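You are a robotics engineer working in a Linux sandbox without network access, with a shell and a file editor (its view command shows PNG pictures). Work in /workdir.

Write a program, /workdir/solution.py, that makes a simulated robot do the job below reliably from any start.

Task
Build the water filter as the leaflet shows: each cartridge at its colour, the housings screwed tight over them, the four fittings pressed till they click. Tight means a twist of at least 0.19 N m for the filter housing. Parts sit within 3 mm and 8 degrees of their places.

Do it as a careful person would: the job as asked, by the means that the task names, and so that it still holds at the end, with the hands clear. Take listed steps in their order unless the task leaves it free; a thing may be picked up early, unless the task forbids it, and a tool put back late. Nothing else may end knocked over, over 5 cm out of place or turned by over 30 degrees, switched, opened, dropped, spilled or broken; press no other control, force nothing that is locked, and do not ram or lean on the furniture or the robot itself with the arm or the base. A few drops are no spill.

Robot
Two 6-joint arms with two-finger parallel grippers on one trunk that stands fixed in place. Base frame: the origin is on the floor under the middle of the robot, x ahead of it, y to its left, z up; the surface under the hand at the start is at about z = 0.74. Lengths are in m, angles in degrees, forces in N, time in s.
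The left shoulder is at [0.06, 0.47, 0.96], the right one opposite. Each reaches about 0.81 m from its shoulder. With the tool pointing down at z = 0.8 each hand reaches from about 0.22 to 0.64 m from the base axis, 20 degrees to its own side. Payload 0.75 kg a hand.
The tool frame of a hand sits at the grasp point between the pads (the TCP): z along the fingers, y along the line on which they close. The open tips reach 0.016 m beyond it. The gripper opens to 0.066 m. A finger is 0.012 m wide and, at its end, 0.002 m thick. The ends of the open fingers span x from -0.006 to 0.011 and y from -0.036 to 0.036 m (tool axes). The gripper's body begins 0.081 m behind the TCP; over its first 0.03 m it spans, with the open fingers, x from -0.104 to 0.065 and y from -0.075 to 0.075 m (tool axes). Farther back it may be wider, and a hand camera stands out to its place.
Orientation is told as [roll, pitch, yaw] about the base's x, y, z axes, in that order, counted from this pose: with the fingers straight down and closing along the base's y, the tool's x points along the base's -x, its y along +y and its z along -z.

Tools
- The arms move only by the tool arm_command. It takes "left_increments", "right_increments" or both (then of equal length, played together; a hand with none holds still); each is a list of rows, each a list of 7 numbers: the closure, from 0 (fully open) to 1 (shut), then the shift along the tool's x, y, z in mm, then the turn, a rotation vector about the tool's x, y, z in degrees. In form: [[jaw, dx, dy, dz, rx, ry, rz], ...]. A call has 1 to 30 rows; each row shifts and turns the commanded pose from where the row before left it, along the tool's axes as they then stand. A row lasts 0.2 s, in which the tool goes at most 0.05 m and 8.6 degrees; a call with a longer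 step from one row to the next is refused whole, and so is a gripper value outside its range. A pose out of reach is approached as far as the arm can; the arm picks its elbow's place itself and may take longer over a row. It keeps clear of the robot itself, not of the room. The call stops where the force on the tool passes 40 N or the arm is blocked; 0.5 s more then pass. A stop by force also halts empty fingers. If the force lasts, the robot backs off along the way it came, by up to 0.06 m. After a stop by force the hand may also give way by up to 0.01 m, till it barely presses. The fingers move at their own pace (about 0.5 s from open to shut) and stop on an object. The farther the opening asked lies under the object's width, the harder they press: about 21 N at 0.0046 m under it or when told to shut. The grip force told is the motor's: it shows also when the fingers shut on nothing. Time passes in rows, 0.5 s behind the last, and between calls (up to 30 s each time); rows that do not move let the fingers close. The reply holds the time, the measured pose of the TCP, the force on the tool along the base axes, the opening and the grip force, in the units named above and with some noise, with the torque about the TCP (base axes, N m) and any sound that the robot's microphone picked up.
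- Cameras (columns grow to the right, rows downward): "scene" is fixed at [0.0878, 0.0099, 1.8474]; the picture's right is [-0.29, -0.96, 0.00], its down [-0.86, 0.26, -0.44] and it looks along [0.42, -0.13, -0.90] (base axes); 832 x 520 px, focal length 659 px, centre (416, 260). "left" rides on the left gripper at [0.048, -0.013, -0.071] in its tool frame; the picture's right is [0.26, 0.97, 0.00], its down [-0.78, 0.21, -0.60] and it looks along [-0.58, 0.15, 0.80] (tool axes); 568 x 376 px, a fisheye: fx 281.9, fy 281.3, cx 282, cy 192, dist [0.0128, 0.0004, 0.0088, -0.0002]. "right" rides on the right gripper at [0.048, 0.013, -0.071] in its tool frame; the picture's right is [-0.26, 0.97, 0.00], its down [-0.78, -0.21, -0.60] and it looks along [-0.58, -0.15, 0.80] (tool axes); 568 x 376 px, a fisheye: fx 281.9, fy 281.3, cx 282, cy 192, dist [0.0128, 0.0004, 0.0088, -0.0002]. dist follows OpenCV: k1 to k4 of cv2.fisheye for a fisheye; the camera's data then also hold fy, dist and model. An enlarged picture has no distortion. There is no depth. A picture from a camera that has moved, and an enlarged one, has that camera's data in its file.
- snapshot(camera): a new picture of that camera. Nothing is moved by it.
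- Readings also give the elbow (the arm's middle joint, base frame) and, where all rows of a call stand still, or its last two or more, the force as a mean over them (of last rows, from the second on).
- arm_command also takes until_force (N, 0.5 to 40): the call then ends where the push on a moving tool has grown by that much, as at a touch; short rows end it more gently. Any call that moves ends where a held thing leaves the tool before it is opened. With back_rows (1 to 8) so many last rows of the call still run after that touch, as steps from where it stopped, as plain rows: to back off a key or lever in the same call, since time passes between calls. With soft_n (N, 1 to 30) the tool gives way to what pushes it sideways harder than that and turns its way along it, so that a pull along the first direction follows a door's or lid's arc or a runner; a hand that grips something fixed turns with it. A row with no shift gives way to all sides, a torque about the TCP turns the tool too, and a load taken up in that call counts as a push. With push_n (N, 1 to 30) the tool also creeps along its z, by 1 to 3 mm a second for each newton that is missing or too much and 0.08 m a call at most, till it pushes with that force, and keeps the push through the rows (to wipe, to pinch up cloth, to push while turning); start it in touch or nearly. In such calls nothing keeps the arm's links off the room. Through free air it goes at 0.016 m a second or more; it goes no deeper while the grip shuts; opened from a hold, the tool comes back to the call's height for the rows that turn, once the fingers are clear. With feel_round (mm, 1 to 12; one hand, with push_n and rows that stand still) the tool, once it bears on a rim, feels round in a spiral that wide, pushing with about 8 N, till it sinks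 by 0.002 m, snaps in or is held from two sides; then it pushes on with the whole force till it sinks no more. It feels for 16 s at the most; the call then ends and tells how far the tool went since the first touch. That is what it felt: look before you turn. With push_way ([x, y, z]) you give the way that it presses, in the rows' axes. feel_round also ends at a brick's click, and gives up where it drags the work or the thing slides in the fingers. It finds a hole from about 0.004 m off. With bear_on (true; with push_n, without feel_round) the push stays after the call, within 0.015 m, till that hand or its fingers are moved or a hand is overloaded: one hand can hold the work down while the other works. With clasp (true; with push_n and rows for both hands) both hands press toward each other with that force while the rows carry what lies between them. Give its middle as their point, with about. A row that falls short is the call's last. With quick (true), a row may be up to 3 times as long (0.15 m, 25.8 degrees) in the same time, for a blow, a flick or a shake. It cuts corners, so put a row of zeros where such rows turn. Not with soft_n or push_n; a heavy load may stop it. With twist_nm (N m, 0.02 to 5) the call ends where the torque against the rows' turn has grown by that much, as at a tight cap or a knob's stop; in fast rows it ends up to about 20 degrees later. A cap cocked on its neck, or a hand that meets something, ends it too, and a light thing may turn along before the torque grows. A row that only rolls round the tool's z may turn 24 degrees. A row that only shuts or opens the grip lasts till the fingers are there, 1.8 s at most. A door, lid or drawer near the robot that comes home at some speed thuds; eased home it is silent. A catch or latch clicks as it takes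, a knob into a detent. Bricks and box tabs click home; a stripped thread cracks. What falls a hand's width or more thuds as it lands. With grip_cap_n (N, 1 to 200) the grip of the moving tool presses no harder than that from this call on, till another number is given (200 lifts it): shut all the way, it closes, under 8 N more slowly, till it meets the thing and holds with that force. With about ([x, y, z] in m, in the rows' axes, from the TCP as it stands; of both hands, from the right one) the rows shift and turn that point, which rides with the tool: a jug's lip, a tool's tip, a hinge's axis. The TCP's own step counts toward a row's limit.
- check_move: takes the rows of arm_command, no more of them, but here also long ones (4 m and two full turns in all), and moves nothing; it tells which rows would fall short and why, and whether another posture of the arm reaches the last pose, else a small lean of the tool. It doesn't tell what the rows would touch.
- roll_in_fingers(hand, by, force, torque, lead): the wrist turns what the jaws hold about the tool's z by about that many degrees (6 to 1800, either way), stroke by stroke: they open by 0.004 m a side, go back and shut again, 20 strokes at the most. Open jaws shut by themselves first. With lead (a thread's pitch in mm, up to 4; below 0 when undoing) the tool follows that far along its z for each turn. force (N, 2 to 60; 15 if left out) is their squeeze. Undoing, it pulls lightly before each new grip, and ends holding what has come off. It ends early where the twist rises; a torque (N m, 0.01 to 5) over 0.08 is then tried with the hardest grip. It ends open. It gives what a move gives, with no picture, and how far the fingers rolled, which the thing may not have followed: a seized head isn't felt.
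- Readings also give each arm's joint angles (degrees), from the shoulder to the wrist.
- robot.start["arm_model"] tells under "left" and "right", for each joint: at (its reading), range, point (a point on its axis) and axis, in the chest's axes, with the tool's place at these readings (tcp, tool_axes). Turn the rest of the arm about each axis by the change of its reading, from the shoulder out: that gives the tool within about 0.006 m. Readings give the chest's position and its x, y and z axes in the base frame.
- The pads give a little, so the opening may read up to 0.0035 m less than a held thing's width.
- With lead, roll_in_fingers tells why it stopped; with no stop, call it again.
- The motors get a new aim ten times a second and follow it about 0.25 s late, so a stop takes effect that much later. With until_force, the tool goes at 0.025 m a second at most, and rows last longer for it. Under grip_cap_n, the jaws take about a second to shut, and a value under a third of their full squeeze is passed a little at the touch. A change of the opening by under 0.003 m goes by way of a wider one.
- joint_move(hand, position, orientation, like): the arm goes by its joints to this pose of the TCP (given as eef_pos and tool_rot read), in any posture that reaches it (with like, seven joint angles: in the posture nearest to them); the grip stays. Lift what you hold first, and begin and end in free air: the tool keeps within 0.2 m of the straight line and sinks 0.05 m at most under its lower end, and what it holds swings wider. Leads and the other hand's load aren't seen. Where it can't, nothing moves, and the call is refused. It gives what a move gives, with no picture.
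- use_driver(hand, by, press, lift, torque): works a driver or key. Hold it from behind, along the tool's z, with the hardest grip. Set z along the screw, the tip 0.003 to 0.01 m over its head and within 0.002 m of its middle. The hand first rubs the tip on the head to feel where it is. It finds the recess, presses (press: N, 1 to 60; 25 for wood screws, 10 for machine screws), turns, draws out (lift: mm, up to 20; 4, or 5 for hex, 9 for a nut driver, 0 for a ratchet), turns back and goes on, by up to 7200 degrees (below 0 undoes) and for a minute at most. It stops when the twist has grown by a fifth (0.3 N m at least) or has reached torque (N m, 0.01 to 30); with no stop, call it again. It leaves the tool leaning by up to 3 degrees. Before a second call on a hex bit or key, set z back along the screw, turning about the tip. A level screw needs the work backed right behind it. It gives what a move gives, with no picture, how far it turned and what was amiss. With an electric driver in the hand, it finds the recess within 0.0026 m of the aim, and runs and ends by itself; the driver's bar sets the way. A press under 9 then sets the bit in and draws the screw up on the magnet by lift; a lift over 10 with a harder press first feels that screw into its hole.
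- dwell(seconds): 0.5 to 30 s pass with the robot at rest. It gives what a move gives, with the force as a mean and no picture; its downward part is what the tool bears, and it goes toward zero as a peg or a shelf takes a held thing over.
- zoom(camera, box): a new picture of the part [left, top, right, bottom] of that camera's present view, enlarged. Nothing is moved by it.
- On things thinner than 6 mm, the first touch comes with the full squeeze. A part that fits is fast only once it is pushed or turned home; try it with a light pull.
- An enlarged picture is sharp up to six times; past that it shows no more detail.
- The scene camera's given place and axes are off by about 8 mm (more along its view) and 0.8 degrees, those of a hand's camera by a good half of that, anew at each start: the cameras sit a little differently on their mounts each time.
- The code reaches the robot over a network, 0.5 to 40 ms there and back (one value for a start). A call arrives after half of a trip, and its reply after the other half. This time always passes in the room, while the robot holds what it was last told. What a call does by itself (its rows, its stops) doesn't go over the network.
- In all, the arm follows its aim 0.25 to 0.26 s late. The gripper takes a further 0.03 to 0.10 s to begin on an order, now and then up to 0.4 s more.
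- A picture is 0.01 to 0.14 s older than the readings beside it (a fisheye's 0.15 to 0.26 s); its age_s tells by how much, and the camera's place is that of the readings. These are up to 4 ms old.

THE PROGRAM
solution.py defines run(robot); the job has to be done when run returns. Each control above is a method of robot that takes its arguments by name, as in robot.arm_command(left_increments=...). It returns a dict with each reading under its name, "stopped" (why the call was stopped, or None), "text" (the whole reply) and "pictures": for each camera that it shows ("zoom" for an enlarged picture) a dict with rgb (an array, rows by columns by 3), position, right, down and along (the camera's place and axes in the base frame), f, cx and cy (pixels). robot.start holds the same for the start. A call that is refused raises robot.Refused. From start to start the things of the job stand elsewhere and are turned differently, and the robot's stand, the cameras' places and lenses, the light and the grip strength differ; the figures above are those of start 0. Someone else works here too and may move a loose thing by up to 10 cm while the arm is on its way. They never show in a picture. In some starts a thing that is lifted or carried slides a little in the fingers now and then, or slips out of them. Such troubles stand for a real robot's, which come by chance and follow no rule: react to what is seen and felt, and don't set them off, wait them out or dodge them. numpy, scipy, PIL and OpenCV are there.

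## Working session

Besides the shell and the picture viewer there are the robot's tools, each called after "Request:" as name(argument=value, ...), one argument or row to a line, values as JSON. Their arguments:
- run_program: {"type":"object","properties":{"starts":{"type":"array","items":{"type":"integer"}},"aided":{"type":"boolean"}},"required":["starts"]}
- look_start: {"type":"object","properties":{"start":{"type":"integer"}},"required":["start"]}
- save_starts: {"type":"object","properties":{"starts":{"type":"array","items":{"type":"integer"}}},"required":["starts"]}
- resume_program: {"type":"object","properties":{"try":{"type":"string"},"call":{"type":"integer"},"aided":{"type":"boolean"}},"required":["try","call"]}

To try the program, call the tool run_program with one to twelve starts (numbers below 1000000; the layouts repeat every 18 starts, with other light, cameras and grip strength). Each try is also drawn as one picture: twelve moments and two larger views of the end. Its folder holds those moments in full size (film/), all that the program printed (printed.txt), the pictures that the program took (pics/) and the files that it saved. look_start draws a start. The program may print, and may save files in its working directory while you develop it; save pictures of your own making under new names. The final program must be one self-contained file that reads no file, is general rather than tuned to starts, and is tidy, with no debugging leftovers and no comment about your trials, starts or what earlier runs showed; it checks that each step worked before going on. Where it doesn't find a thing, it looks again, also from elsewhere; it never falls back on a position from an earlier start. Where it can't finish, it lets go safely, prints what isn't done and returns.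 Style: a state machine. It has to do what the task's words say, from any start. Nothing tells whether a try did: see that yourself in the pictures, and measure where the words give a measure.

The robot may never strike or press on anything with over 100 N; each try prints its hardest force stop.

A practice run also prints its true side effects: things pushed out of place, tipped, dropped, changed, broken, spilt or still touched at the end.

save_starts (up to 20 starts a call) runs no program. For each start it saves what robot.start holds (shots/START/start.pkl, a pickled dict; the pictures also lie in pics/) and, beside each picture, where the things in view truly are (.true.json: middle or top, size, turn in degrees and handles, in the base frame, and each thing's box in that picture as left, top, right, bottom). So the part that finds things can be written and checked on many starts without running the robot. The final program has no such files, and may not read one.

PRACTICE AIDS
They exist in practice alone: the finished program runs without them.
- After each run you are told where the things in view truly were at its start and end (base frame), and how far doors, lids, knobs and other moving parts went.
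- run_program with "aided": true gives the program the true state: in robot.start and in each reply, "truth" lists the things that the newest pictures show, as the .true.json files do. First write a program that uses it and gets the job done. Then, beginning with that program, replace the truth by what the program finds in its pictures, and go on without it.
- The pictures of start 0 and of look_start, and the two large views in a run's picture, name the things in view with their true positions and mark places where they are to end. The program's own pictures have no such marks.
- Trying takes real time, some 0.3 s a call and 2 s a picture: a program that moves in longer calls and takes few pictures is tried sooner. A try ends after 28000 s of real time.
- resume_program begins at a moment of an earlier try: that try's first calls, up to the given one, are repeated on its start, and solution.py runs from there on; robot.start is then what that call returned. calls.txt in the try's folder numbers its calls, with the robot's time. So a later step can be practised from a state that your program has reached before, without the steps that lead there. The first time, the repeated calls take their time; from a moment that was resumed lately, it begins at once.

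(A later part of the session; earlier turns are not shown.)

```bash
cd /workdir; cat src/h_plan.py
```

```text
# ------------------------------------------------------------------------------------ grasps

PINCH = np.array([3.5, 0, 13]) * MM         # the point between the fingertips that takes a part
HOVER = 0.045
GRAZE = 2.5 * MM                            # so much a grasp may be missed by where the fingertips meet the table
AZIMUTHS = np.arange(24) * 15 * DEG
LEANS = np.array([0, *(side * lean for lean in (12, 24, 34, 43, 51, 58, 65, 77, 90, 103, 115, 124, 133, 142) for side in (1, -1))]) * DEG


@dataclass
class Grip:
    """Where the fingers pinch a part, in millimetres; with no closing line, anyhow across its axis."""
    centre: tuple
    width: float
    cost: float = 0.0
    closing: tuple = None


@dataclass
class Seat:
    """Where a part goes on the base, and how far it travels into that place; in millimetres."""
    place: tuple
    height: float
    depth: float
    turn: float = 0.0

    @property
    def pose(self):
        return frame(rot_z(self.turn), np.array([*self.place, self.height]) * MM)


CARTRIDGE_GRIPS = [Grip((0, 0, 72), 38.8), Grip((0, 0, 50), 38.8, 0.4)]
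GRIPS = {SEDIMENT: CARTRIDGE_GRIPS, CARBON: CARTRIDGE_GRIPS, FINE: CARTRIDGE_GRIPS,
         HOUSING: [Grip((0, 0, 88), 54), Grip((0, 0, 62), 54, 0.3), Grip((0, 0, 36), 54, 0.9)],
         STOPPER: [Grip((0, 0, 22.5), 16.4)],
         KNOB: [Grip((0, 0, 12), 26.3), Grip((0, 0, 9.5), 19, 1.0, (0, 0, 1))],
         ELBOW: [Grip((0, 0, 30), 18), Grip((8, 0, 30), 34, 0.1, (1, 0, 0)), Grip((0, 0, 19.5), 38.9, 0.6, (0, 0, 1))],
         SPOUT: [Grip((0, 0, 23), 24.9), Grip((0, 0, 48), 9, 1.0), Grip((0, 0, 70), 9, 1.4),
                 Grip((7.6, 0, 98.2), 9, 1.6, (-1, 0, 1)), Grip((26, 0, 105.8), 9, 1.8, (0, 0, 1))]}
CARTRIDGE_SEATS = {kind: Seat(place, 9.7, 16) for kind, place in zip((SEDIMENT, CARBON, FINE), BOSSES)}
HOUSING_SEATS = [Seat(place, 7, 94) for place in BOSSES]
FITTING_SEATS = {STOPPER: Seat(VENT, -12.4, 12.4), KNOB: Seat(TAP, 1.5, 12.5),
                 ELBOW: Seat(INLET, -13, 13, np.pi), SPOUT: Seat(OUTLET, -12.4, 12.4, -np.pi / 2)}


def leaned(azimuth, lean):
    """Tool axes with the fingers leaning from straight down toward this azimuth."""
    return rot_z(azimuth) @ rot_y(-lean) @ TOOL_DOWN


def raised(pose, height):
    return shift(UP * height) @ pose


def opening_for(width):
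    return min(width + 0.014, OPEN)


def place_points(poses, points):
    return points @ np.swapaxes(poses[..., :3, :3], -1, -2) + poses[..., None, :3, 3]


class Grasps:
    """The ways to hold one kind of part, as tool poses in the part's frame.

    Grasps of one family hold the part alike: on a round part they differ only in azimuth.
    """

    def __init__(self, kind):
        rows = []
        for number, grip in enumerate(GRIPS[kind]):
            centres, radii, room = gripper_balls(grip.width * MM + 1 * MM)
            if grip.closing is None:
                turns = [(k, leaned(azimuth, lean)) for k, lean in enumerate(LEANS) for azimuth in AZIMUTHS]
            else:
                turns = [(side, turn_onto(np.eye(3)[1], way * np.array(grip.closing)) @ leaned(0, lean))
                         for side, way in enumerate((1, -1)) for lean in np.arange(45) * 8 * DEG]
            for k, axes in turns:
                pose = frame(axes, np.array(grip.centre) * MM - axes @ PINCH)
                if np.all(kind.shape.distance(apply(pose, centres)) > radii + (room - 2 * MM) * (room > 4.5 * MM) - 0.3 * MM):
                    rows.append((pose, grip.width * MM, number * len(LEANS) + k if kind.round else len(rows), grip.cost))
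        self.kind = kind
        self.poses, self.widths, self.families, self.costs = (np.array(column) for column in zip(*rows))
        self.ways_in = {}

    def way_in(self, up):
        """Which grasps the open fingers reach from above, when this direction of the part is up."""
        key = tuple(np.round(up, 2))
        if key not in self.ways_in:
            free = (self.poses[:, :3, 2] @ up < -0.33) & (np.abs(self.poses[:, :3, 1] @ up) < 0.4)
            for width in np.unique(self.widths):
                centres, radii, _ = gripper_balls(opening_for(width))
                for lift in (0, 0.012, 0.026, HOVER):
                    some = free & (self.widths == width)
                    points = place_points(self.poses[some], centres) + up * lift
                    free[some] = np.all(self.kind.shape.distance(points) > radii + 1.5 * MM, 1)
            self.ways_in[key] = free
        return self.ways_in[key]

    def by_family(self, costs):
        least = np.full((*costs.shape[:-1], self.families.max() + 1), np.inf)
        np.minimum.at(least.T, self.families, costs.T)
        return least


# ---------------------------------------------------------------------------------- planning

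@dataclass
class Stop:
    """A place to put a part."""
    support: Thing          # what the part is put on or in; None for the table or the board's top
    local: np.ndarray       # the part's pose there, in the frame of that support
    depth: float            # how far it travels into its place

    @property
    def pose(self):
        return self.local if self.support is None else self.support.pose @ self.local


@dataclass
class Leg:
    """One pick and place."""
    cost: float
    arm: Arm
    thing: Thing
    grasp: np.ndarray       # the tool's pose in the part's frame
    width: float
    stop: Stop
    origin: Stop            # where the part was taken from
    failures: int = 0


@dataclass
class Stroke:
    """An arc through which one hand can turn a housing."""
    arm: Arm
    place: tuple
    lean: float
    first: float            # azimuths in the frame of the base; the hand turns from first down to last
    last: float
    at: float               # where it is now


class Planner:
    def __init__(self, world):
        self.world = world
        self.grasps = {kind: Grasps(kind) for kind in GRIPS}
        self.barred = []        # arms and tool poses at which a pick failed

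    # -- clearance

    def clearance(self, centres, radii, obstacles):
        """For each set of balls, the least gap to the table and to the obstacles, up to 3 cm."""
        gaps = np.minimum(centres[..., 2] - TABLE - radii, 0.03)
        radii = np.broadcast_to(radii, gaps.shape)
        low = centres - (radii + 0.03)[..., None]
        high = centres + (radii + 0.03)[..., None]
        for shape, pose in obstacles:
            points = apply(pose, shape.points)
            near = low[..., 2] < points[:, 2].max(initial=0)
            near[near] = np.all((low[near] < points.max(0, initial=-9)) & (high[near] > points.min(0, initial=9)), -1)
            gaps[near] = np.minimum(gaps[near], shape.distance(apply(inverse(pose), centres[near])) - radii[near])
        return gaps.min(-1)

    def obstacles(self, *left_out):
        world = self.world
        things = [(thing.shape, thing.pose) for thing in world.known(*left_out)]
        return things + [(TRUNK, np.eye(4)), (world.clothes if world.board.known else UNSEEN, np.eye(4))]

    @staticmethod
    def assembled(base_pose):
        """The base at this pose with its housings on, as obstacles."""
        return [(BASE.shape, base_pose)] + [(HOUSING.shape, base_pose @ seat.pose) for seat in HOUSING_SEATS]

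    def strain(self, arm, tools, lifts):
        """The cost of the arm's postures at these tool poses and straight above them."""
        costs = np.zeros(len(tools))
        for lift in lifts:
            live = np.isfinite(costs)
            angles = joint_angles(arm.shoulder, raised(tools[live], lift)) - arm.errors[:6]
            margin = joint_margin(angles)
            cost = np.maximum(1 - margin / (14 * DEG), 0) ** 2 + 0.1 * np.abs(angles[:, 3]) + 0.04 * np.abs(angles[:, 5])
            costs[live] = np.maximum(costs[live], np.where(margin > 0, cost, np.inf))
        return costs

    def tool_costs(self, arm, tools, width, obstacles, lift, lenient=False):
        """The cost of taking or leaving a part at each tool pose; infinite where it can't be done."""
        costs = self.strain(arm, tools, (lift, 0.0)) + 0.5 * (0.9 + tools[:, 2, 2]).clip(0)
        centres, radii, room = gripper_balls(opening_for(width))
        radii = radii + room - lenient * np.maximum(room / 2, 2 * MM)
        some = np.nonzero(np.isfinite(costs))[0]
        for chunk in np.array_split(some, len(some) // 4000 + 1):
            points = place_points(tools[chunk], centres)
            clear = self.clearance(points, radii, obstacles) > 0
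            spare = self.clearance(points[clear, 12:], radii[12:], obstacles)
            costs[chunk[clear]] += 1.2 * np.maximum(1 - spare / 0.012, 0) ** 2
            costs[chunk[~clear]] = np.inf
        return costs

    def grasp_costs(self, arm, kind, poses, obstacles, lift, lenient):
        """The cost of each grasp on a part at each of the poses."""
        grasps = self.grasps[kind]
        costs = np.full((len(poses), len(grasps.poses)), np.inf)
        open_ways = np.array([grasps.way_in(pose[2, :3]) for pose in poses])
        for width in np.unique(grasps.widths):
            at, which = np.nonzero(open_ways & (grasps.widths == width))
            costs[at, which] = self.tool_costs(arm, poses[at] @ grasps.poses[which], width, obstacles, lift, lenient)
        return costs + grasps.costs + 6 * (poses[:, 2, :3] @ grasps.poses[:, :3, 1].T) ** 2

    # -- pick and place

    def free_spots(self, thing, obstacles):
        """A few level places with room to put the thing down."""
        world = self.world
        x, y = np.meshgrid(np.arange(-0.29, 0.3, 0.02), np.arange(-0.15, 0.27, 0.02))
        spots = apply(world.board.pose, np.column_stack([x.ravel(), y.ravel(), 0 * x.ravel()]))
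        levels = world.level(spots[:, None] + circle(UP, 12)[0] * (thing.radius + 0.008))
        spots[:, 2] = levels[:, 0] + 0.01
        room = np.min([shape.distance(apply(inverse(pose), spots)) for shape, pose in obstacles if shape is not BOARD.shape], 0)
        reach = np.min([norm((spots - arm.shoulder)[:, :2]) for arm in world.arms], 0)
        worth = np.minimum(room - thing.radius, 0.06) - 0.3 * np.maximum(reach - 0.42, 0)
        worth[(np.ptp(levels, axis=1) > 0) | (room < thing.radius + 0.015)] = -np.inf
        return Fitter.distinct(spots[np.argsort(-worth)[:np.isfinite(worth).sum()]], np.eye(3), 0.07, 9) - UP * 0.01

    def stopovers(self, thing, obstacles):
        """Places for putting the thing down to take it anew."""
        kind, board, spots, found = thing.kind, self.world.board, self.free_spots(thing, obstacles), []
        for rest, odds in kind.rests:
            upright = rest[2, 2] > 0.99
            if odds > -0.1 and kind is not STOPPER:
                for spot in spots:
                    for yaw in [0.0] if upright else AZIMUTHS[::2]:
                        pose = frame(rot_z(yaw) @ rest, spot) @ shift(-thing.pivot)
                        found.append(Stop(None, raised(pose, spot[2] - apply(pose, thing.shape.points)[:, 2].min()), 0.0))
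        if kind in (STOPPER, ELBOW, SPOUT):
            depth = FITTING_SEATS[kind].depth * MM
            for hole in np.array(HOLDERS) * MM:
                for yaw in [0.0] if kind.round else AZIMUTHS[::2]:
                    stop = Stop(board, frame(rot_z(yaw), hole - UP * depth), depth)
                    above = apply(stop.pose, thing.shape.points[thing.shape.points[:, 2] > depth + 2 * MM])
                    if self.clearance(above, 0.0, [entry for entry in obstacles if entry[0] is not board.shape]) > 0.008:
                        found.append(stop)
        return found

    def costs_at(self, kind, poses, obstacles, lift=HOVER, lenient=False):
        """The cost of each grasp for each arm, on a part at each of the poses."""
        return np.array([self.grasp_costs(arm, kind, np.array(poses), obstacles, lift, lenient) for arm in self.world.arms])

    def start_costs(self, thing, obstacles):
        """The cost of each grasp on the part where it is; those like ones that failed there cost more."""
        grasps = self.grasps[thing.kind]
        costs = np.minimum(self.costs_at(thing.kind, [thing.pose], obstacles),
                           self.costs_at(thing.kind, [raised(thing.pose, GRAZE)], obstacles, 0.025, True) + 3)[:, 0]
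        for arm, tool in self.barred:
            if norm(tool[:3, 3] - thing.middle) < thing.radius + 0.02:
                alike = np.sum(grasps.poses[:, :3, :3] * (thing.pose[:3, :3].T @ tool[:3, :3]), (1, 2)) > 2.85
                costs[self.world.arms.index(arm), alike] += 1.5
        return costs

    def is_crowded(self, thing):
        """Whether the housings, once they stand, will make this loose part hard to take."""
        if self.world.base.distance(thing.points).min() > 0.12:
            return False
        obstacles = self.obstacles(thing)
        later = self.start_costs(thing, obstacles + self.assembled(self.world.base.pose)).min()
        return later > 2.5 and later > self.start_costs(thing, obstacles).min() + 1

    def next_leg(self, thing, seat, base_path=None):
        """The first leg of the cheapest way to bring the thing to its seat, or None.

        With the poses that the base is yet to pass, the leg takes the thing out of its way.
        """
        world, kind, grasps = self.world, thing.kind, self.grasps[thing.kind]
        stops, base_pose = [Stop(world.base, seat.pose, seat.depth * MM)], world.base.pose
        obstacles = at_seat = self.obstacles(thing)
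        starts = self.start_costs(thing, obstacles)
        if base_path is not None:
            base_pose = base_path[-1]
            at_seat = self.assembled(base_pose)[:None if kind in FITTING_SEATS else 1]
            obstacles = obstacles + self.assembled(base_pose) + [(BASE.shape, pose) for pose in base_path[:-1]]
        ends = self.costs_at(kind, [base_pose @ seat.pose], at_seat, seat.depth * MM + 0.025)
        onward = grasps.by_family(ends)         # per arm, stop and family: the cost from there on
        totals = grasps.by_family(starts)[:, None] + onward
        wanted = starts.min() < np.inf and (totals.min() > 2.5 or base_path is not None)
        extra = self.stopovers(thing, obstacles) if wanted else []
        if extra:
            stops += extra
            between = self.costs_at(kind, [stop.pose for stop in extra], obstacles)
            if starts.min() > 3:
                between = np.minimum(between, self.costs_at(kind, [raised(stop.pose, GRAZE) for stop in extra], obstacles, 0.025, True) + 3)
            ends, families = np.concatenate([ends, between], 1), grasps.by_family(between)
            penalty = np.array([2.0 + (stop.local[2, 2] < 0.99) * kind.round for stop in extra])
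            for _ in range(3):
                rest = (families + onward.min(1, keepdims=True)).min((0, 2)) + penalty
                onward = np.concatenate([onward[:, :1], families + rest[:, None]], 1)
            totals = grasps.by_family(starts)[:, None] + onward
        if base_path is not None:
            totals[:, 0] = np.inf
        if not np.isfinite(totals.min()):
            return None
        arm, number, family = np.unravel_index(totals.argmin(), totals.shape)
        pick, put = (np.where(grasps.families == family, costs, np.inf).argmin() for costs in (starts[arm], ends[arm, number]))
        stop = stops[number]
        stop.local = stop.local @ grasps.poses[put] @ inverse(grasps.poses[pick])
        return Leg(totals.min(), world.arms[arm], thing, grasps.poses[pick], grasps.widths[pick], stop, Stop(None, thing.pose, 0.0))

    def fit_stop(self, leg, stops):
        """The best of the stops for the part as it now sits in the hand, or None."""
        thing = leg.thing
        turns = [frame(rot_z(spin)) for spin in (wrap(np.arange(48) * 7.5 * DEG) if thing.kind.round else [0.0])]
        stops = [Stop(stop.support, stop.local @ turn, stop.depth) for stop in stops for turn in turns]
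        if not stops:
            return None
        tools = raised(np.array([stop.pose for stop in stops]) @ inverse(thing.local), GRAZE)
        costs = self.tool_costs(leg.arm, tools, leg.width, self.obstacles(thing), max(stop.depth for stop in stops) + 0.015, True)
        costs += 0.3 * (np.arange(len(stops)) % len(turns) > 0)
        return stops[costs.argmin()] if np.isfinite(costs.min()) else None

    # -- screwing

    @staticmethod
    def screw_grasp(place, lean, azimuth):
        """The tool's pose on a housing, in the frame of the base."""
        axes = leaned(azimuth, lean)
        return frame(axes, np.array([*place, 93]) * MM - axes @ (PINCH * (lean != 0, 1, 1)))

    def best_stroke(self, base_pose, place, obstacles):
        """The widest arc, leaning the hand no more than pays."""
        centres, radii, room = gripper_balls(OPEN)
        step, best, merit = 5 * DEG, None, 0.0
        azimuths = np.arange(-72, 73) * step
        for lean in np.array([0, 14, 22, 30, 38, 46, 54, 62]) * DEG:
            tools = base_pose @ np.array([self.screw_grasp(place, lean, azimuth) for azimuth in azimuths[:72]])
            clear = self.clearance(place_points(tools, centres), radii + room, obstacles) > 0
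            for arm in self.world.arms:
                angles = joint_angles(arm.shoulder, tools) - arm.errors[:6]
                good = clear & (joint_margin(angles) > 3 * DEG) & np.isfinite(self.strain(arm, tools, (0.035,)))
                length = 0
                for k in range(len(azimuths)):
                    smooth = np.abs(angles[k % 72] - angles[(k - 1) % 72]).max() < 3 * step
                    length = (length + 1 if smooth else 1) if good[k % 72] else 0
                    if (length - 1) * step * (1 - 0.25 * lean) > merit:
                        best = Stroke(arm, place, lean, azimuths[k], azimuths[k - length + 1], azimuths[k])
                        merit = (length - 1) * step * (1 - 0.25 * lean)
        return best

    # -- ways through the air

    def arm_clearance(self, arm, postures, obstacles):
        """The tool's places, and the least gap round the forearm, the hand and what it holds."""
        centres, radii, _ = gripper_balls(arm.gap)
        if arm.held is not None:
            centres = np.vstack([centres, apply(arm.held.local, arm.held.shape.points[::2])])
        links = [chain(arm.shoulder, angles) for angles in postures]
        tools = np.array([tool for tool, _, _ in links])
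        forearms = np.array([np.linspace(places[2], places[3], 6) for _, _, places in links])
        radii = np.concatenate([[0.045] * 6, radii, np.zeros(len(centres) - len(radii))])
        return tools[:, :3, 3], self.clearance(np.concatenate([forearms, place_points(tools, centres)], 1), radii, obstacles)

    def waypoints(self, arm, angles):
        """Postures above and behind this one."""
        tool = chain(arm.shoulder, angles)[0]
        back = -rot_z(angles[0])[:, 0]
        steps = [UP * rise + back * inward for rise, inward in ((0.04, 0), (0.09, 0), (0.16, 0), (0.04, 0.04), (0.09, 0.07), (0.17, 0.14))]
        postures = [joint_angles(arm.shoulder, shift(step) @ tool) for step in steps]
        postures.append(np.array([angles[0], -12 * DEG, 82 * DEG, 0, 85 * DEG, angles[5] / 2]))
        return [posture for posture in postures if joint_margin(posture) > 0]

    def route(self, arm, goal):
        """Postures that lead to the goal clear of everything, or None."""
        others = [(other.shape(), np.eye(4)) for other in self.world.arms if other is not arm]
        obstacles = self.obstacles(arm.held) + others
        nodes = np.array([arm.angles, goal, *self.waypoints(arm, arm.angles), *self.waypoints(arm, goal)])
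        ends, end_gaps = self.arm_clearance(arm, nodes[:2], obstacles)
        for margin, ramp in ((0.028, 0.3), (0.012, 0.1), (0.005, 0.0)):
            lengths = norm((nodes[:, None] - nodes) * (2, 2, 1.5, 1, 1, 0.7)) + 0.25
            checked = set()
            while True:
                total, before = dijkstra(lengths, indices=0, return_predecessors=True)
                if not np.isfinite(total[1]):
                    break
                path = [1]
                while path[0] != 0:
                    path.insert(0, before[path[0]])
                for a, b in zip(path, path[1:]):
                    if (a, b) not in checked:
                        postures = np.linspace(nodes[a], nodes[b], int(lengths[a, b] / 0.06) + 2)
                        places, gaps = self.arm_clearance(arm, postures, obstacles)
                        needed = (end_gaps + ramp * norm(places[:, None] - ends)).min(1).clip(max=margin) - 2 * MM
                        if np.any(gaps < needed):
                            lengths[a, b] = np.inf
                            break
                        checked.add((a, b))
                else:
                    return list(nodes[path[1:]])
        return None

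    def viewpoint(self, arm, target, distance, earlier=()):
        """A posture from which the hand camera sees the target, unlike the earlier ones; or None."""
        lens = arm.camera.local
        sight = unit(lens[:3, 2] - 0.35 * lens[:3, 1])      # past the fingertips
        axes = [leaned(azimuth, lean * DEG) for azimuth in AZIMUTHS[::2] for lean in (-35, -18, 0, 18, 35, 50, 65)]
        tools = np.array([frame(turn, target - turn @ (lens[:3, 3] + sight * distance * far)) for turn in axes for far in (1, 1.3, 1.7)])
        postures = joint_angles(arm.shoulder, tools)
        eyes = place_points(tools, lens[None, :3, 3])[:, 0]
        rays = unit(target - eyes)
        costs = 0.25 * norm(postures - arm.angles) + 2 * norm(eyes - target) / distance + 2.5 * rays[:, 2]
        for posture in earlier:
            costs += 3 * np.exp(-norm(postures - posture) ** 2 / 0.8)
        for thing in self.world.known(arm.held):
            if thing.distance(target[None])[0] > 2 * MM:
                back = inverse(thing.pose)
                costs += 3 * thing.shape.hides(apply(back, target), apply(back, eyes), 0.005)
        good = np.nonzero((joint_margin(postures) > 4 * DEG) & (rays[:, 2] < -0.35))[0]
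        obstacles = self.obstacles(arm.held)
        for k in good[np.argsort(costs[good])]:
            if self.arm_clearance(arm, postures[k:k + 1], obstacles)[1][0] > 0.028 and tools[k, 2, 3] > TABLE + 0.14:
                return postures[k]
        return None
```

```bash
cd /workdir; cat src/h_slide.py src/i_skills.py
```

```text
# --------------------------------------------------------------------------- moving the base

SPIGOT_WIDTH = 12.6 * MM
DRAG_LIFT = 10 * MM


@dataclass
class Drag:
    """One hand lifts an end of the base by its spigot and draws it along; the other end trails."""
    arm: Arm
    grasp: np.ndarray       # the tool's pose in the frame of the base
    move: np.ndarray
    path: list              # poses that the base passes in this drag and the next
    blockers: list          # parts that must be out of the way first


def flat(points):
    return points[..., 0] + 1j * points[..., 1]


class Mover:
    """Plans drags that bring the base within easy reach.

    The base is too heavy to carry, and pushed it takes the board along.  Its places are pairs
    of complex numbers: where its middle is and where its x points.
    """

    STEPS = 6
    HANDLES = flat(np.array(BOSSES[::2])) * MM
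    FEET = np.array([(115 + 47j, 115 - 47j), (-115 + 47j, -115 - 47j)]) * MM     # those across from each handle

    def __init__(self, world, planner):
        self.world, self.planner = world, planner
        grid = flat(np.dstack(np.meshgrid(*[np.arange(-8, 9) * 0.025] * 2))).ravel()
        self.moves = grid[(np.abs(grid) > 0.03) & (np.abs(grid) < 0.205) & (grid.real < 0.06)]

    def trail(self, middle, way, end):
        """The places that the base passes in each of the moves; the last axis is that of time."""
        handle, arm = self.HANDLES[end], self.HANDLES[end] - self.FEET[end].mean()
        step = self.moves / self.STEPS
        held, way, places = (middle + way * handle)[..., None], way[..., None], []
        for _ in range(self.STEPS):
            way = way * np.exp(1j * np.imag(step * np.conj(way * arm)) / (abs(arm) ** 2 + 0.07 ** 2))
            held = held + step
            places.append((held - way * handle, way))
        return np.moveaxis(np.array(places), 0, -1)

    def reach(self, points):
        return np.min([np.abs(points - flat(arm.shoulder)) for arm in self.world.arms], 0)

    def on_board(self, points):
        board = self.world.board.pose
        local = (points - flat(board[:3, 3])) / flat(board[:3, 0])
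        return (np.abs(local.real) < 0.31) & (np.abs(local.imag) < 0.163)

    @staticmethod
    def gaps(middle, way, points):
        """The least distance from the base to the points."""
        local = (points - middle[..., None]) / way[..., None]
        return np.hypot(np.maximum(np.abs(local.real) - 0.13, 0), np.maximum(np.abs(local.imag) - 0.062, 0)).min(-1)

    def hardship(self, middle, way):
        """How hard the job is with the base at these places."""
        def at(places):
            return middle[..., None] + way[..., None] * flat(np.array(places)) * MM

        bosses, holes = at(BOSSES), at([INLET, VENT, TAP, OUTLET])
        behind = np.clip((self.reach(holes).mean(-1) - self.reach(bosses).mean(-1)) / 0.06, 0, 1)
        cost = np.sum(np.maximum((self.reach(bosses) - 0.575) / 0.03, 0) ** 1.5, -1) + behind
        cost += np.sum(np.maximum((self.reach(holes) + 0.03 * behind[..., None] - 0.58) / 0.04, 0) ** 1.5, -1)
        cost += np.sum(np.maximum(0.33 - holes.real, 0) / 0.02, -1)
        holders = flat(apply(self.world.board.pose, np.array(HOLDERS) * MM))
        return cost + np.maximum(0.085 - self.gaps(middle, way, holders), 0) / 0.025

    def sweep(self, middle, way, end, parts):
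        """For each move from these places: the path, what the move costs, and which parts it meets."""
        middles, ways = self.trail(middle, way, end)
        feet = middles[..., None] + ways[..., None] * self.FEET[end]
        blocks = flat(apply(self.world.board.pose, BOARD.shape.points[8:]))
        allowed = self.on_board(feet).all((-1, -2)) & (self.gaps(middles, ways, blocks).min(-1) > 0.025)
        allowed &= self.on_board(middle[..., None] + way[..., None] * self.FEET[end]).all(-1)[..., None]
        margins, met = np.append([0.018] * (self.STEPS - 1), 0.03), []
        for part in parts:
            points = part.points
            outline = flat(points[(points @ circle(UP, 8)[0].T).argmax(0)])
            now = self.gaps(middle, way, outline)[..., None, None]
            met.append(np.any(self.gaps(middles, ways, outline) < np.minimum(margins, now - 2 * MM), -1))
        return middles, ways, np.where(allowed, 1 + 3 * np.abs(self.moves), np.inf), np.stack(met, -1)

    def holds(self, end):
        """For each move, the best arm and grasp on this end's spigot, and what they cost."""
        world, planner = self.world, self.planner
        axes = [leaned(azimuth, lean) for azimuth in AZIMUTHS for lean in LEANS[:15]]
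        grasps = np.array([frame(turn, np.array([*BOSSES[2 * end], 19.5 + 4 * turn[2, 2]]) * MM - turn @ PINCH) for turn in axes])
        shifts = np.array([shift((move.real, move.imag, DRAG_LIFT)) for share in (0.35, 0.7, 1) for move in self.moves * share])
        others, best = planner.obstacles(world.base), [(np.inf, None, None)] * len(self.moves)
        for arm in world.arms:
            tools = world.base.pose @ grasps
            costs = planner.tool_costs(arm, tools, SPIGOT_WIDTH, others, 0.03) + 3 * (tools[:, 2, 2] > -0.4)
            order = np.argsort(costs)[:np.isfinite(costs).sum()]
            for k in np.unique(np.append(order[:3], order[:60:12])):
                along = planner.tool_costs(arm, shifts @ tools[k], SPIGOT_WIDTH, others, 0.02).reshape(3, -1).max(0)
                best = [min(old, (max(new, costs[k]), arm, grasps[k]), key=lambda entry: entry[0]) for old, new in zip(best, along)]
        return best

    def plan(self, fixed=()):
        """The first of the one or two drags that pay best, or None.  The fixed parts stay where they are."""
        world = self.world
        middle, way = (np.array(flat(world.base.pose[:3, column])) for column in (3, 0))
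        least, best = self.hardship(middle, way) - 0.3, None
        if least < 4:
            return None
        parts = [part for part in world.parts if part.known]
        fees = np.array([1000 if part in fixed else 0.7 if part.kind in (ELBOW, SPOUT) else 1.3 for part in parts])
        for end in (0, 1):
            middles, ways, costs, met = self.sweep(middle, way, end, parts)
            if not np.isfinite(costs).any():
                continue
            holds = self.holds(end)
            costs += 0.5 * np.array([hold[0] for hold in holds])
            alone = costs + met @ fees + self.hardship(middles[:, -1], ways[:, -1])
            for k in np.argsort(alone)[:min(np.isfinite(alone).sum(), 50)]:
                options = [(alone[k], middles[k], ways[k], met[k])]
                for second in (0, 1):
                    middle_k, way_k = np.array(middles[k, -1]), np.array(ways[k, -1])
                    more_middles, more_ways, more, more_met = self.sweep(middle_k, way_k, second, parts)
                    more += np.maximum(self.reach(middle_k + way_k * self.HANDLES[second]) - 0.66, 0) * 20 + 0.5
                    both = costs[k] + more + (met[k] | more_met) @ fees + self.hardship(more_middles[:, -1], more_ways[:, -1])
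                    n = both.argmin()
                    options.append((both[n], np.append(middles[k], more_middles[n]), np.append(ways[k], more_ways[n]), met[k] | more_met[n]))
                cost, path_middles, path_ways, in_way = min(options, key=lambda option: option[0])
                if cost < least:
                    height = TABLE + BOARD_THICKNESS + BASE_HEIGHT
                    path = [frame(rot_z(np.angle(b)), (a.real, a.imag, height)) for a, b in zip(path_middles[1::2], path_ways[1::2])]
                    move = np.array([self.moves[k].real, self.moves[k].imag, 0])
                    least, best = cost, Drag(*holds[k][1:], move, path, [part for part, hit in zip(parts, in_way) if hit])
        return best


# ------------------------------------------------------------------------------------ skills

NUDGED = (spread(0.5 * MM, 0.1 * MM, 0.05 * DEG, 0.2 * DEG), spread(8 * MM, 1 * MM, 0.3 * DEG, 3 * DEG))
SLID = [np.diag([*np.array(slip) * MM, *np.array(swing) * DEG])          # in the fingers, about the pinch
        for slip, swing in (((0.8, 0.4, 0.8), (1, 2, 1)), ((5, 1, 5), (6, 10, 6)), ((7, 1, 7), (10, 35, 10)))]
LOOSE_THREAD = 930 * DEG        # so far a housing turns freely
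TIGHT = 0.37                    # N m, as read with the wrist's own friction


class Setback(Exception):
    """Something did not work out; the job looks again and goes on from what it sees."""


def cube(centre, half):
    return centre + np.vstack([np.eye(3), -np.eye(3)]) * half


class Skills:
    """What the arms can do."""

    def __init__(self, world, planner):
        self.world, self.planner = world, planner

    # -- getting about

    def go(self, arm, posture):
        """Takes the arm to a posture through free air."""
        if not arm.aim_known:
            arm.reset_aim()
        path = self.planner.route(arm, posture)
        if path is None:
            raise Setback("no free way for the arm")
        if not arm.follow(path, rest=1):
            raise Setback("the arm was stopped on its way")
        if np.abs(arm.angles - posture).max() > 8 * DEG:
            arm.command([], rest=5)
            if np.abs(arm.angles - posture).max() > 8 * DEG:
                arm.aim, arm.aim_known = arm.readings, False
                raise Setback("the arm did not arrive")

    def park(self, arm):
        """Takes the arm to its side, out of the scene camera's view."""
        posture = np.array([72 if arm.side == "left" else -72, -18, 102, 0, 96, 0]) * DEG
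        if np.abs(arm.angles - posture).max() > 0.2:
            self.go(arm, posture)

    def nearest_arm(self, point):
        return min(self.world.arms, key=lambda arm: norm(point - arm.shoulder))

    def call(self, arm):
        """Makes room for this arm; the first time, it learns where its fingers and camera truly are."""
        world = self.world
        for other in world.arms:
            if other is not arm:
                self.park(other)
        if arm.calibrated:
            return
        earlier = []
        for _ in range(3):
            posture = self.planner.viewpoint(arm, world.base.middle, 0.22, earlier)
            if posture is None:
                break
            earlier.append(posture)
            self.go(arm, posture)
            self.see_fingers(arm)
            view = arm.look(world.base.points)
            if world.measure(view, world.base, 3) is False:
                self.find_base(view)
            world.take_white(view)
        arm.calibrated = True

    # -- looking

    def see_fingers(self, arm):
        view = arm.look(apply(arm.pose, [(0, 0.05, -0.02), (0, -0.05, -0.02), (0, 0, 0.03)]))
        self.world.measure(view, self.world.fingers[arm], 3, fitter=Fitter(view, [(finger_edges(arm.gap), np.eye(4))], np.zeros(3)))

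    def find_base(self, view):
        if self.world.track(view, self.world.base, NUDGED) is False:
            self.world.base.known = False
            raise Setback("the base is not where it was")

    def aim_camera(self, point, distance):
        """Brings the nearer hand camera to bear on a point; returns its arm, or None."""
        arm = self.nearest_arm(point)
        self.call(arm)
        posture = self.planner.viewpoint(arm, point, distance, [arm.angles])
        if posture is not None:
            self.go(arm, posture)
            return arm
        return None

    def see_loose(self, arm, thing):
        world = self.world
        view = arm.look(cube(thing.middle, thing.radius + 0.02))
        doubts = [world.rest_doubt(thing, thing.pose, across, across / thing.radius) for across in (0.7 * MM, 6 * MM)]
        if world.track(view, thing, [0.4 * doubts[0], doubts[1]]) is False:
            thing.known = False
            world.mirages.append((thing.kind, thing.middle))
            raise Setback(f"the {thing.kind.name} is not where it was")

    def check_hold(self, leg):
        arm, thing = leg.arm, leg.thing
        if arm.gap < 4 * MM:
            arm.held, thing.known = None, False
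            thing.pass_to(None)
            raise Setback(f"the {thing.kind.name} slipped out of the fingers")

    def see_held(self, leg, view):
        self.check_hold(leg)
        thing = leg.thing
        to_middle = twist_map(PINCH, apply(thing.local, thing.pivot), np.eye(3))
        return self.world.track(view, thing, [to_middle @ doubt for doubt in SLID])

    def see_stop(self, leg):
        """Measures what is held against what it is to go on or in."""
        arm, stop = leg.arm, leg.stop
        view = arm.look(np.vstack([leg.thing.points, cube(stop.pose[:3, 3], 0.06 if stop.support else 0.0)]))
        if stop.support is self.world.base:
            self.find_base(view)
        elif stop.support is not None:
            self.world.track(view, stop.support, NUDGED)
        self.see_held(leg, view)

    def see_seated(self, arm, thing):
        view = arm.look(np.vstack([thing.points, cube(thing.pose[:3, 3], 0.06)]))
        self.find_base(view)
        return self.world.track(view, thing, (spread(1 * MM, tilt=2 * DEG), spread(5 * MM, tilt=8 * DEG)))

    # -- picking

    def take_hold(self, arm, tool, width, name):
        """Comes down to the tool pose and shuts the fingers on something of this width."""
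        arm.settle(raised(tool, 0.018), 3 * MM, PINCH, 1)
        arm.line(tool, 0.006)
        arm.settle(tool, 1.5 * MM, PINCH, 2)
        if norm(apply(arm.pose, PINCH) - apply(tool, PINCH)) < 6 * MM:
            arm.grip(0)
            if abs(arm.gap + 1.5 * MM - width) < 4.5 * MM:
                return
        self.planner.barred.append((arm, tool))
        self.let_go(arm, width)
        raise Setback(f"the fingers missed the {name}")

    def let_go(self, arm, width):
        arm.grip(opening_for(width))
        arm.held = None
        arm.line(raised(arm.pose, HOVER), 0.012, rest=1)

    def pick(self, leg):
        arm, thing, planner = leg.arm, leg.thing, self.planner
        self.call(arm)
        arm.jaw = 1 - opening_for(leg.width) / OPEN
        height = HOVER if np.isfinite(planner.strain(arm, (thing.pose @ leg.grasp)[None], (HOVER,))) else 0.025
        self.go(arm, arm.solve(raised(thing.pose @ leg.grasp, height)))
        for above in (height, 0.018):
            if above < height:
                arm.settle(raised(thing.pose @ leg.grasp, height), 5 * MM, PINCH, 1)
                arm.line(raised(thing.pose @ leg.grasp, above), 0.012, rest=1)
            self.see_loose(arm, thing)
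            tool = thing.pose @ leg.grasp
            if planner.tool_costs(arm, raised(tool, GRAZE + 1 * MM)[None], leg.width, planner.obstacles(thing), 0.02, True)[0] == np.inf:
                raise Setback(f"the {thing.kind.name} needs another grasp")
        leg.origin = Stop(None, thing.pose, 0.0)
        self.take_hold(arm, tool, leg.width, thing.kind.name)
        arm.held = thing
        thing.pass_to(arm)
        self.centre_in_hand(leg)
        arm.line(raised(arm.pose, height), 0.012, rest=1)
        if not self.see_held(leg, arm.look(thing.points)):
            planner.barred.append((arm, tool))

    @staticmethod
    def centre_in_hand(leg):
        """Shutting the fingers has pushed the part into line with them."""
        thing, planned = leg.thing, inverse(leg.grasp)
        change = twist_between(thing.local, planned, PINCH) * (0, 1, 0, 0.7, 0, 0.7)
        thing.local = moved(thing.local, change, PINCH)
        thing.loosen(np.diag([0.7 * MM, 0.7 * MM, 0.7 * MM, 3 * DEG, 2.5 * DEG, 3 * DEG]))

    # -- putting

    def bring(self, leg):
        """Brings the held part over its stop and lines it up there."""
        arm, thing = leg.arm, leg.thing
        for height in (0.022, 0.022, 0.005) if leg.stop.depth else (0.022,):
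            stop = self.planner.fit_stop(leg, [leg.stop])
            if stop is None:
                leg.failures += 1
                raise Setback(f"the {thing.kind.name} can't be put there as it is held")
            leg.stop = stop
            tool = raised(stop.pose, stop.depth + height) @ inverse(thing.local)
            distance, angle = gap_between(arm.pose, tool)
            if distance > 0.035 or angle > 12 * DEG:
                self.go(arm, arm.solve(tool))
            elif distance > 3 * MM or angle > 1.5 * DEG:
                arm.line(tool, 0.006, rest=1)
            else:
                continue
            self.see_stop(leg)

    @staticmethod
    def height_over(leg):
        thing, stop = leg.thing, leg.stop
        return (inverse(stop.pose) @ thing.pose)[2, 3] if stop.support else thing.middle[2] - apply(stop.pose, thing.pivot)[2]

    def lower(self, leg, aside):
        """Lowers the part onto or into its stop; returns how far above its place it stays."""
        arm, thing, stop = leg.arm, leg.thing, leg.stop
        rest = shift(aside) @ stop.pose @ inverse(thing.local)
        arm.settle(raised(rest, self.height_over(leg)), (0.7 if stop.depth else 4) * MM, thing.local[:3, 3], 2)
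        stages = [(stop.depth - 0.006, 0.003), (min(stop.depth - 0.006, 0.008), 0.01), (-0.004, 0.004)]
        for height, step in stages if stop.depth else [(-0.003, 0.005)]:
            if self.height_over(leg) > height + 1 * MM:
                arm.line(raised(rest, height), step, free=False)
                if self.height_over(leg) > max(height, 0) + 4.5 * MM:
                    break
        return self.height_over(leg)

    def put(self, leg):
        """Sets the held part in its stop, and keeps hold of it."""
        arm, thing = leg.arm, leg.thing
        for attempt in range(6):
            self.bring(leg)
            stop = leg.stop
            aside = 1.3 * MM * (attempt > 1) * rot_z(attempt * np.pi / 2) @ unit((thing.middle - arm.camera.pose[:3, 3]) * (1, 1, 0))
            if self.lower(leg, aside) < 7 * MM or not stop.depth:
                return self.check_hold(leg)
            arm.line(raised(arm.pose, stop.depth + 0.012 - self.height_over(leg)), 0.006, rest=1)
            thing.loosen(spread(1 * MM, tilt=2 * DEG))
            self.see_stop(leg)
        leg.failures += 1
        raise Setback(f"the {thing.kind.name} does not go in")

    @staticmethod
    def press(leg):
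        """Presses straight down till it clicks."""
        for force in (6, 11, 17, 24, 32):
            if not leg.arm.clicked:
                leg.arm.push(-UP * force, leg.thing.pose[:3, 3])

    def leave(self, leg):
        """Eases off, lets go of the part and draws back."""
        arm, thing, base = leg.arm, leg.thing, self.world.base
        arm.push(-UP * 1.5, thing.pose[:3, 3] if leg.stop.depth else thing.middle, rows=2)
        thing.pass_to(base if leg.stop.support is base else None)
        self.let_go(arm, leg.width)

    # -- screwing

    def screw_tool(self, stroke, azimuth):
        return self.world.base.pose @ self.planner.screw_grasp(stroke.place, stroke.lean, azimuth)

    def see_boss(self, stroke):
        self.find_base(stroke.arm.look(cube(apply(self.world.base.pose, np.array([*stroke.place, 0]) * MM), 0.11)))

    def span(self, stroke):
        """Brings the open fingers round the top of a housing."""
        arm = stroke.arm
        self.call(arm)
        arm.jaw = 0.0
        self.go(arm, arm.solve(raised(self.screw_tool(stroke, stroke.at), 0.035)))
        self.see_boss(stroke)
        arm.settle(raised(self.screw_tool(stroke, stroke.at), 0.035), 3 * MM, PINCH, 1)
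        arm.line(self.screw_tool(stroke, stroke.at), 0.009)

    def swing(self, stroke, azimuth, **options):
        """Turns the hand about the housing's axis to this azimuth."""
        arm = stroke.arm
        azimuths = np.linspace(stroke.at, azimuth, int(abs(azimuth - stroke.at) / (7 * DEG)) + 2)
        postures = np.array([arm.solve(self.screw_tool(stroke, each)) for each in azimuths])
        if stroke.lean:
            arrived = arm.follow(postures[1:], careful=True, **options)
        else:
            arrived = arm.roll(stroke.at - azimuth, **options)
        stroke.at = azimuth if arrived else azimuths[norm(postures - arm.angles).argmin()]

    def turn(self, stroke, loose):
        """One stroke, brisk for this angle and then by feel.  Returns the angle and whether it got tight."""
        arm, torque = stroke.arm, 0.0
        if stroke.at - stroke.last < 15 * DEG:
            self.swing(stroke, stroke.first)
            self.see_boss(stroke)
        arm.settle(self.screw_tool(stroke, stroke.at), 2 * MM, PINCH, 2)
        arm.grip(0)
        if abs(arm.gap - 53 * MM) > 4 * MM:
            self.let_go(arm, OPEN)
            raise Setback("the fingers missed the housing")
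        begin = stroke.at
        if not stroke.lean:
            arm.push(-UP * 3, arm.pose[:3, 3], rows=1)
        for _ in range(60):
            if stroke.at <= stroke.last or torque > TIGHT:
                break
            angle = 5 * DEG if torque > 0.16 or loose is None and stroke.at == begin else max((loose or 0) - (begin - stroke.at), 13 * DEG)
            self.swing(stroke, max(stroke.last, stroke.at - angle), **{"twist_nm": 0.4} if angle > 20 * DEG else {})
            torque = arm.twist / np.cos(stroke.lean)
        arm.grip(OPEN)
        return begin - stroke.at, torque > TIGHT

    # -- dragging

    def drag(self, drag):
        """Lifts one end of the base by its spigot and draws it along; stops if the board comes too."""
        world, arm = self.world, drag.arm
        self.call(arm)
        arm.jaw = 1 - opening_for(SPIGOT_WIDTH) / OPEN
        self.go(arm, arm.solve(raised(world.base.pose @ drag.grasp, 0.028)))
        self.find_base(arm.look(cube(apply(arm.pose, PINCH), 0.1)))
        self.take_hold(arm, world.base.pose @ drag.grasp, SPIGOT_WIDTH, "spigot")
        world.base.known = False
        start = goal = arm.pose
        board, lift = world.board.middle, 5.0
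        for share in (0, 0, 0, *np.linspace(0, 1, int(norm(drag.move) / 0.025) + 2)[1:]):
            before, goal, pinch = goal, shift(drag.move * share + UP * DRAG_LIFT) @ start, apply(arm.pose, PINCH)
            load = arm.lead_for(UP * lift + unit(drag.move) * 3 * (share > 0), pinch)
            arrived = arm.follow([arm.solve(blend(before, goal, k / 4)) for k in range(1, 5)], load=load)
            miss = apply(goal, PINCH) - apply(arm.pose, PINCH)
            lift = np.clip(lift + 0.8 * miss[2] / (arm.joint_twists(pinch)[2] @ arm.lead_for(UP, pinch)), 0, 20)
            if not arrived or arm.gap < 8 * MM or norm(miss) > 0.04:
                break
            if share and (world.track(world.close_up(world.board.points), world.board, NUDGED[1:]) is False
                          or norm(world.board.middle - board) > 0.012):
                break
        down = raised(arm.pose, start[2, 3] - arm.pose[2, 3])
        arm.follow([arm.solve(down)], load=arm.lead_for(UP * lift / 2, apply(down, PINCH)))
        arm.line(down, free=False)
        self.let_go(arm, SPIGOT_WIDTH)
```

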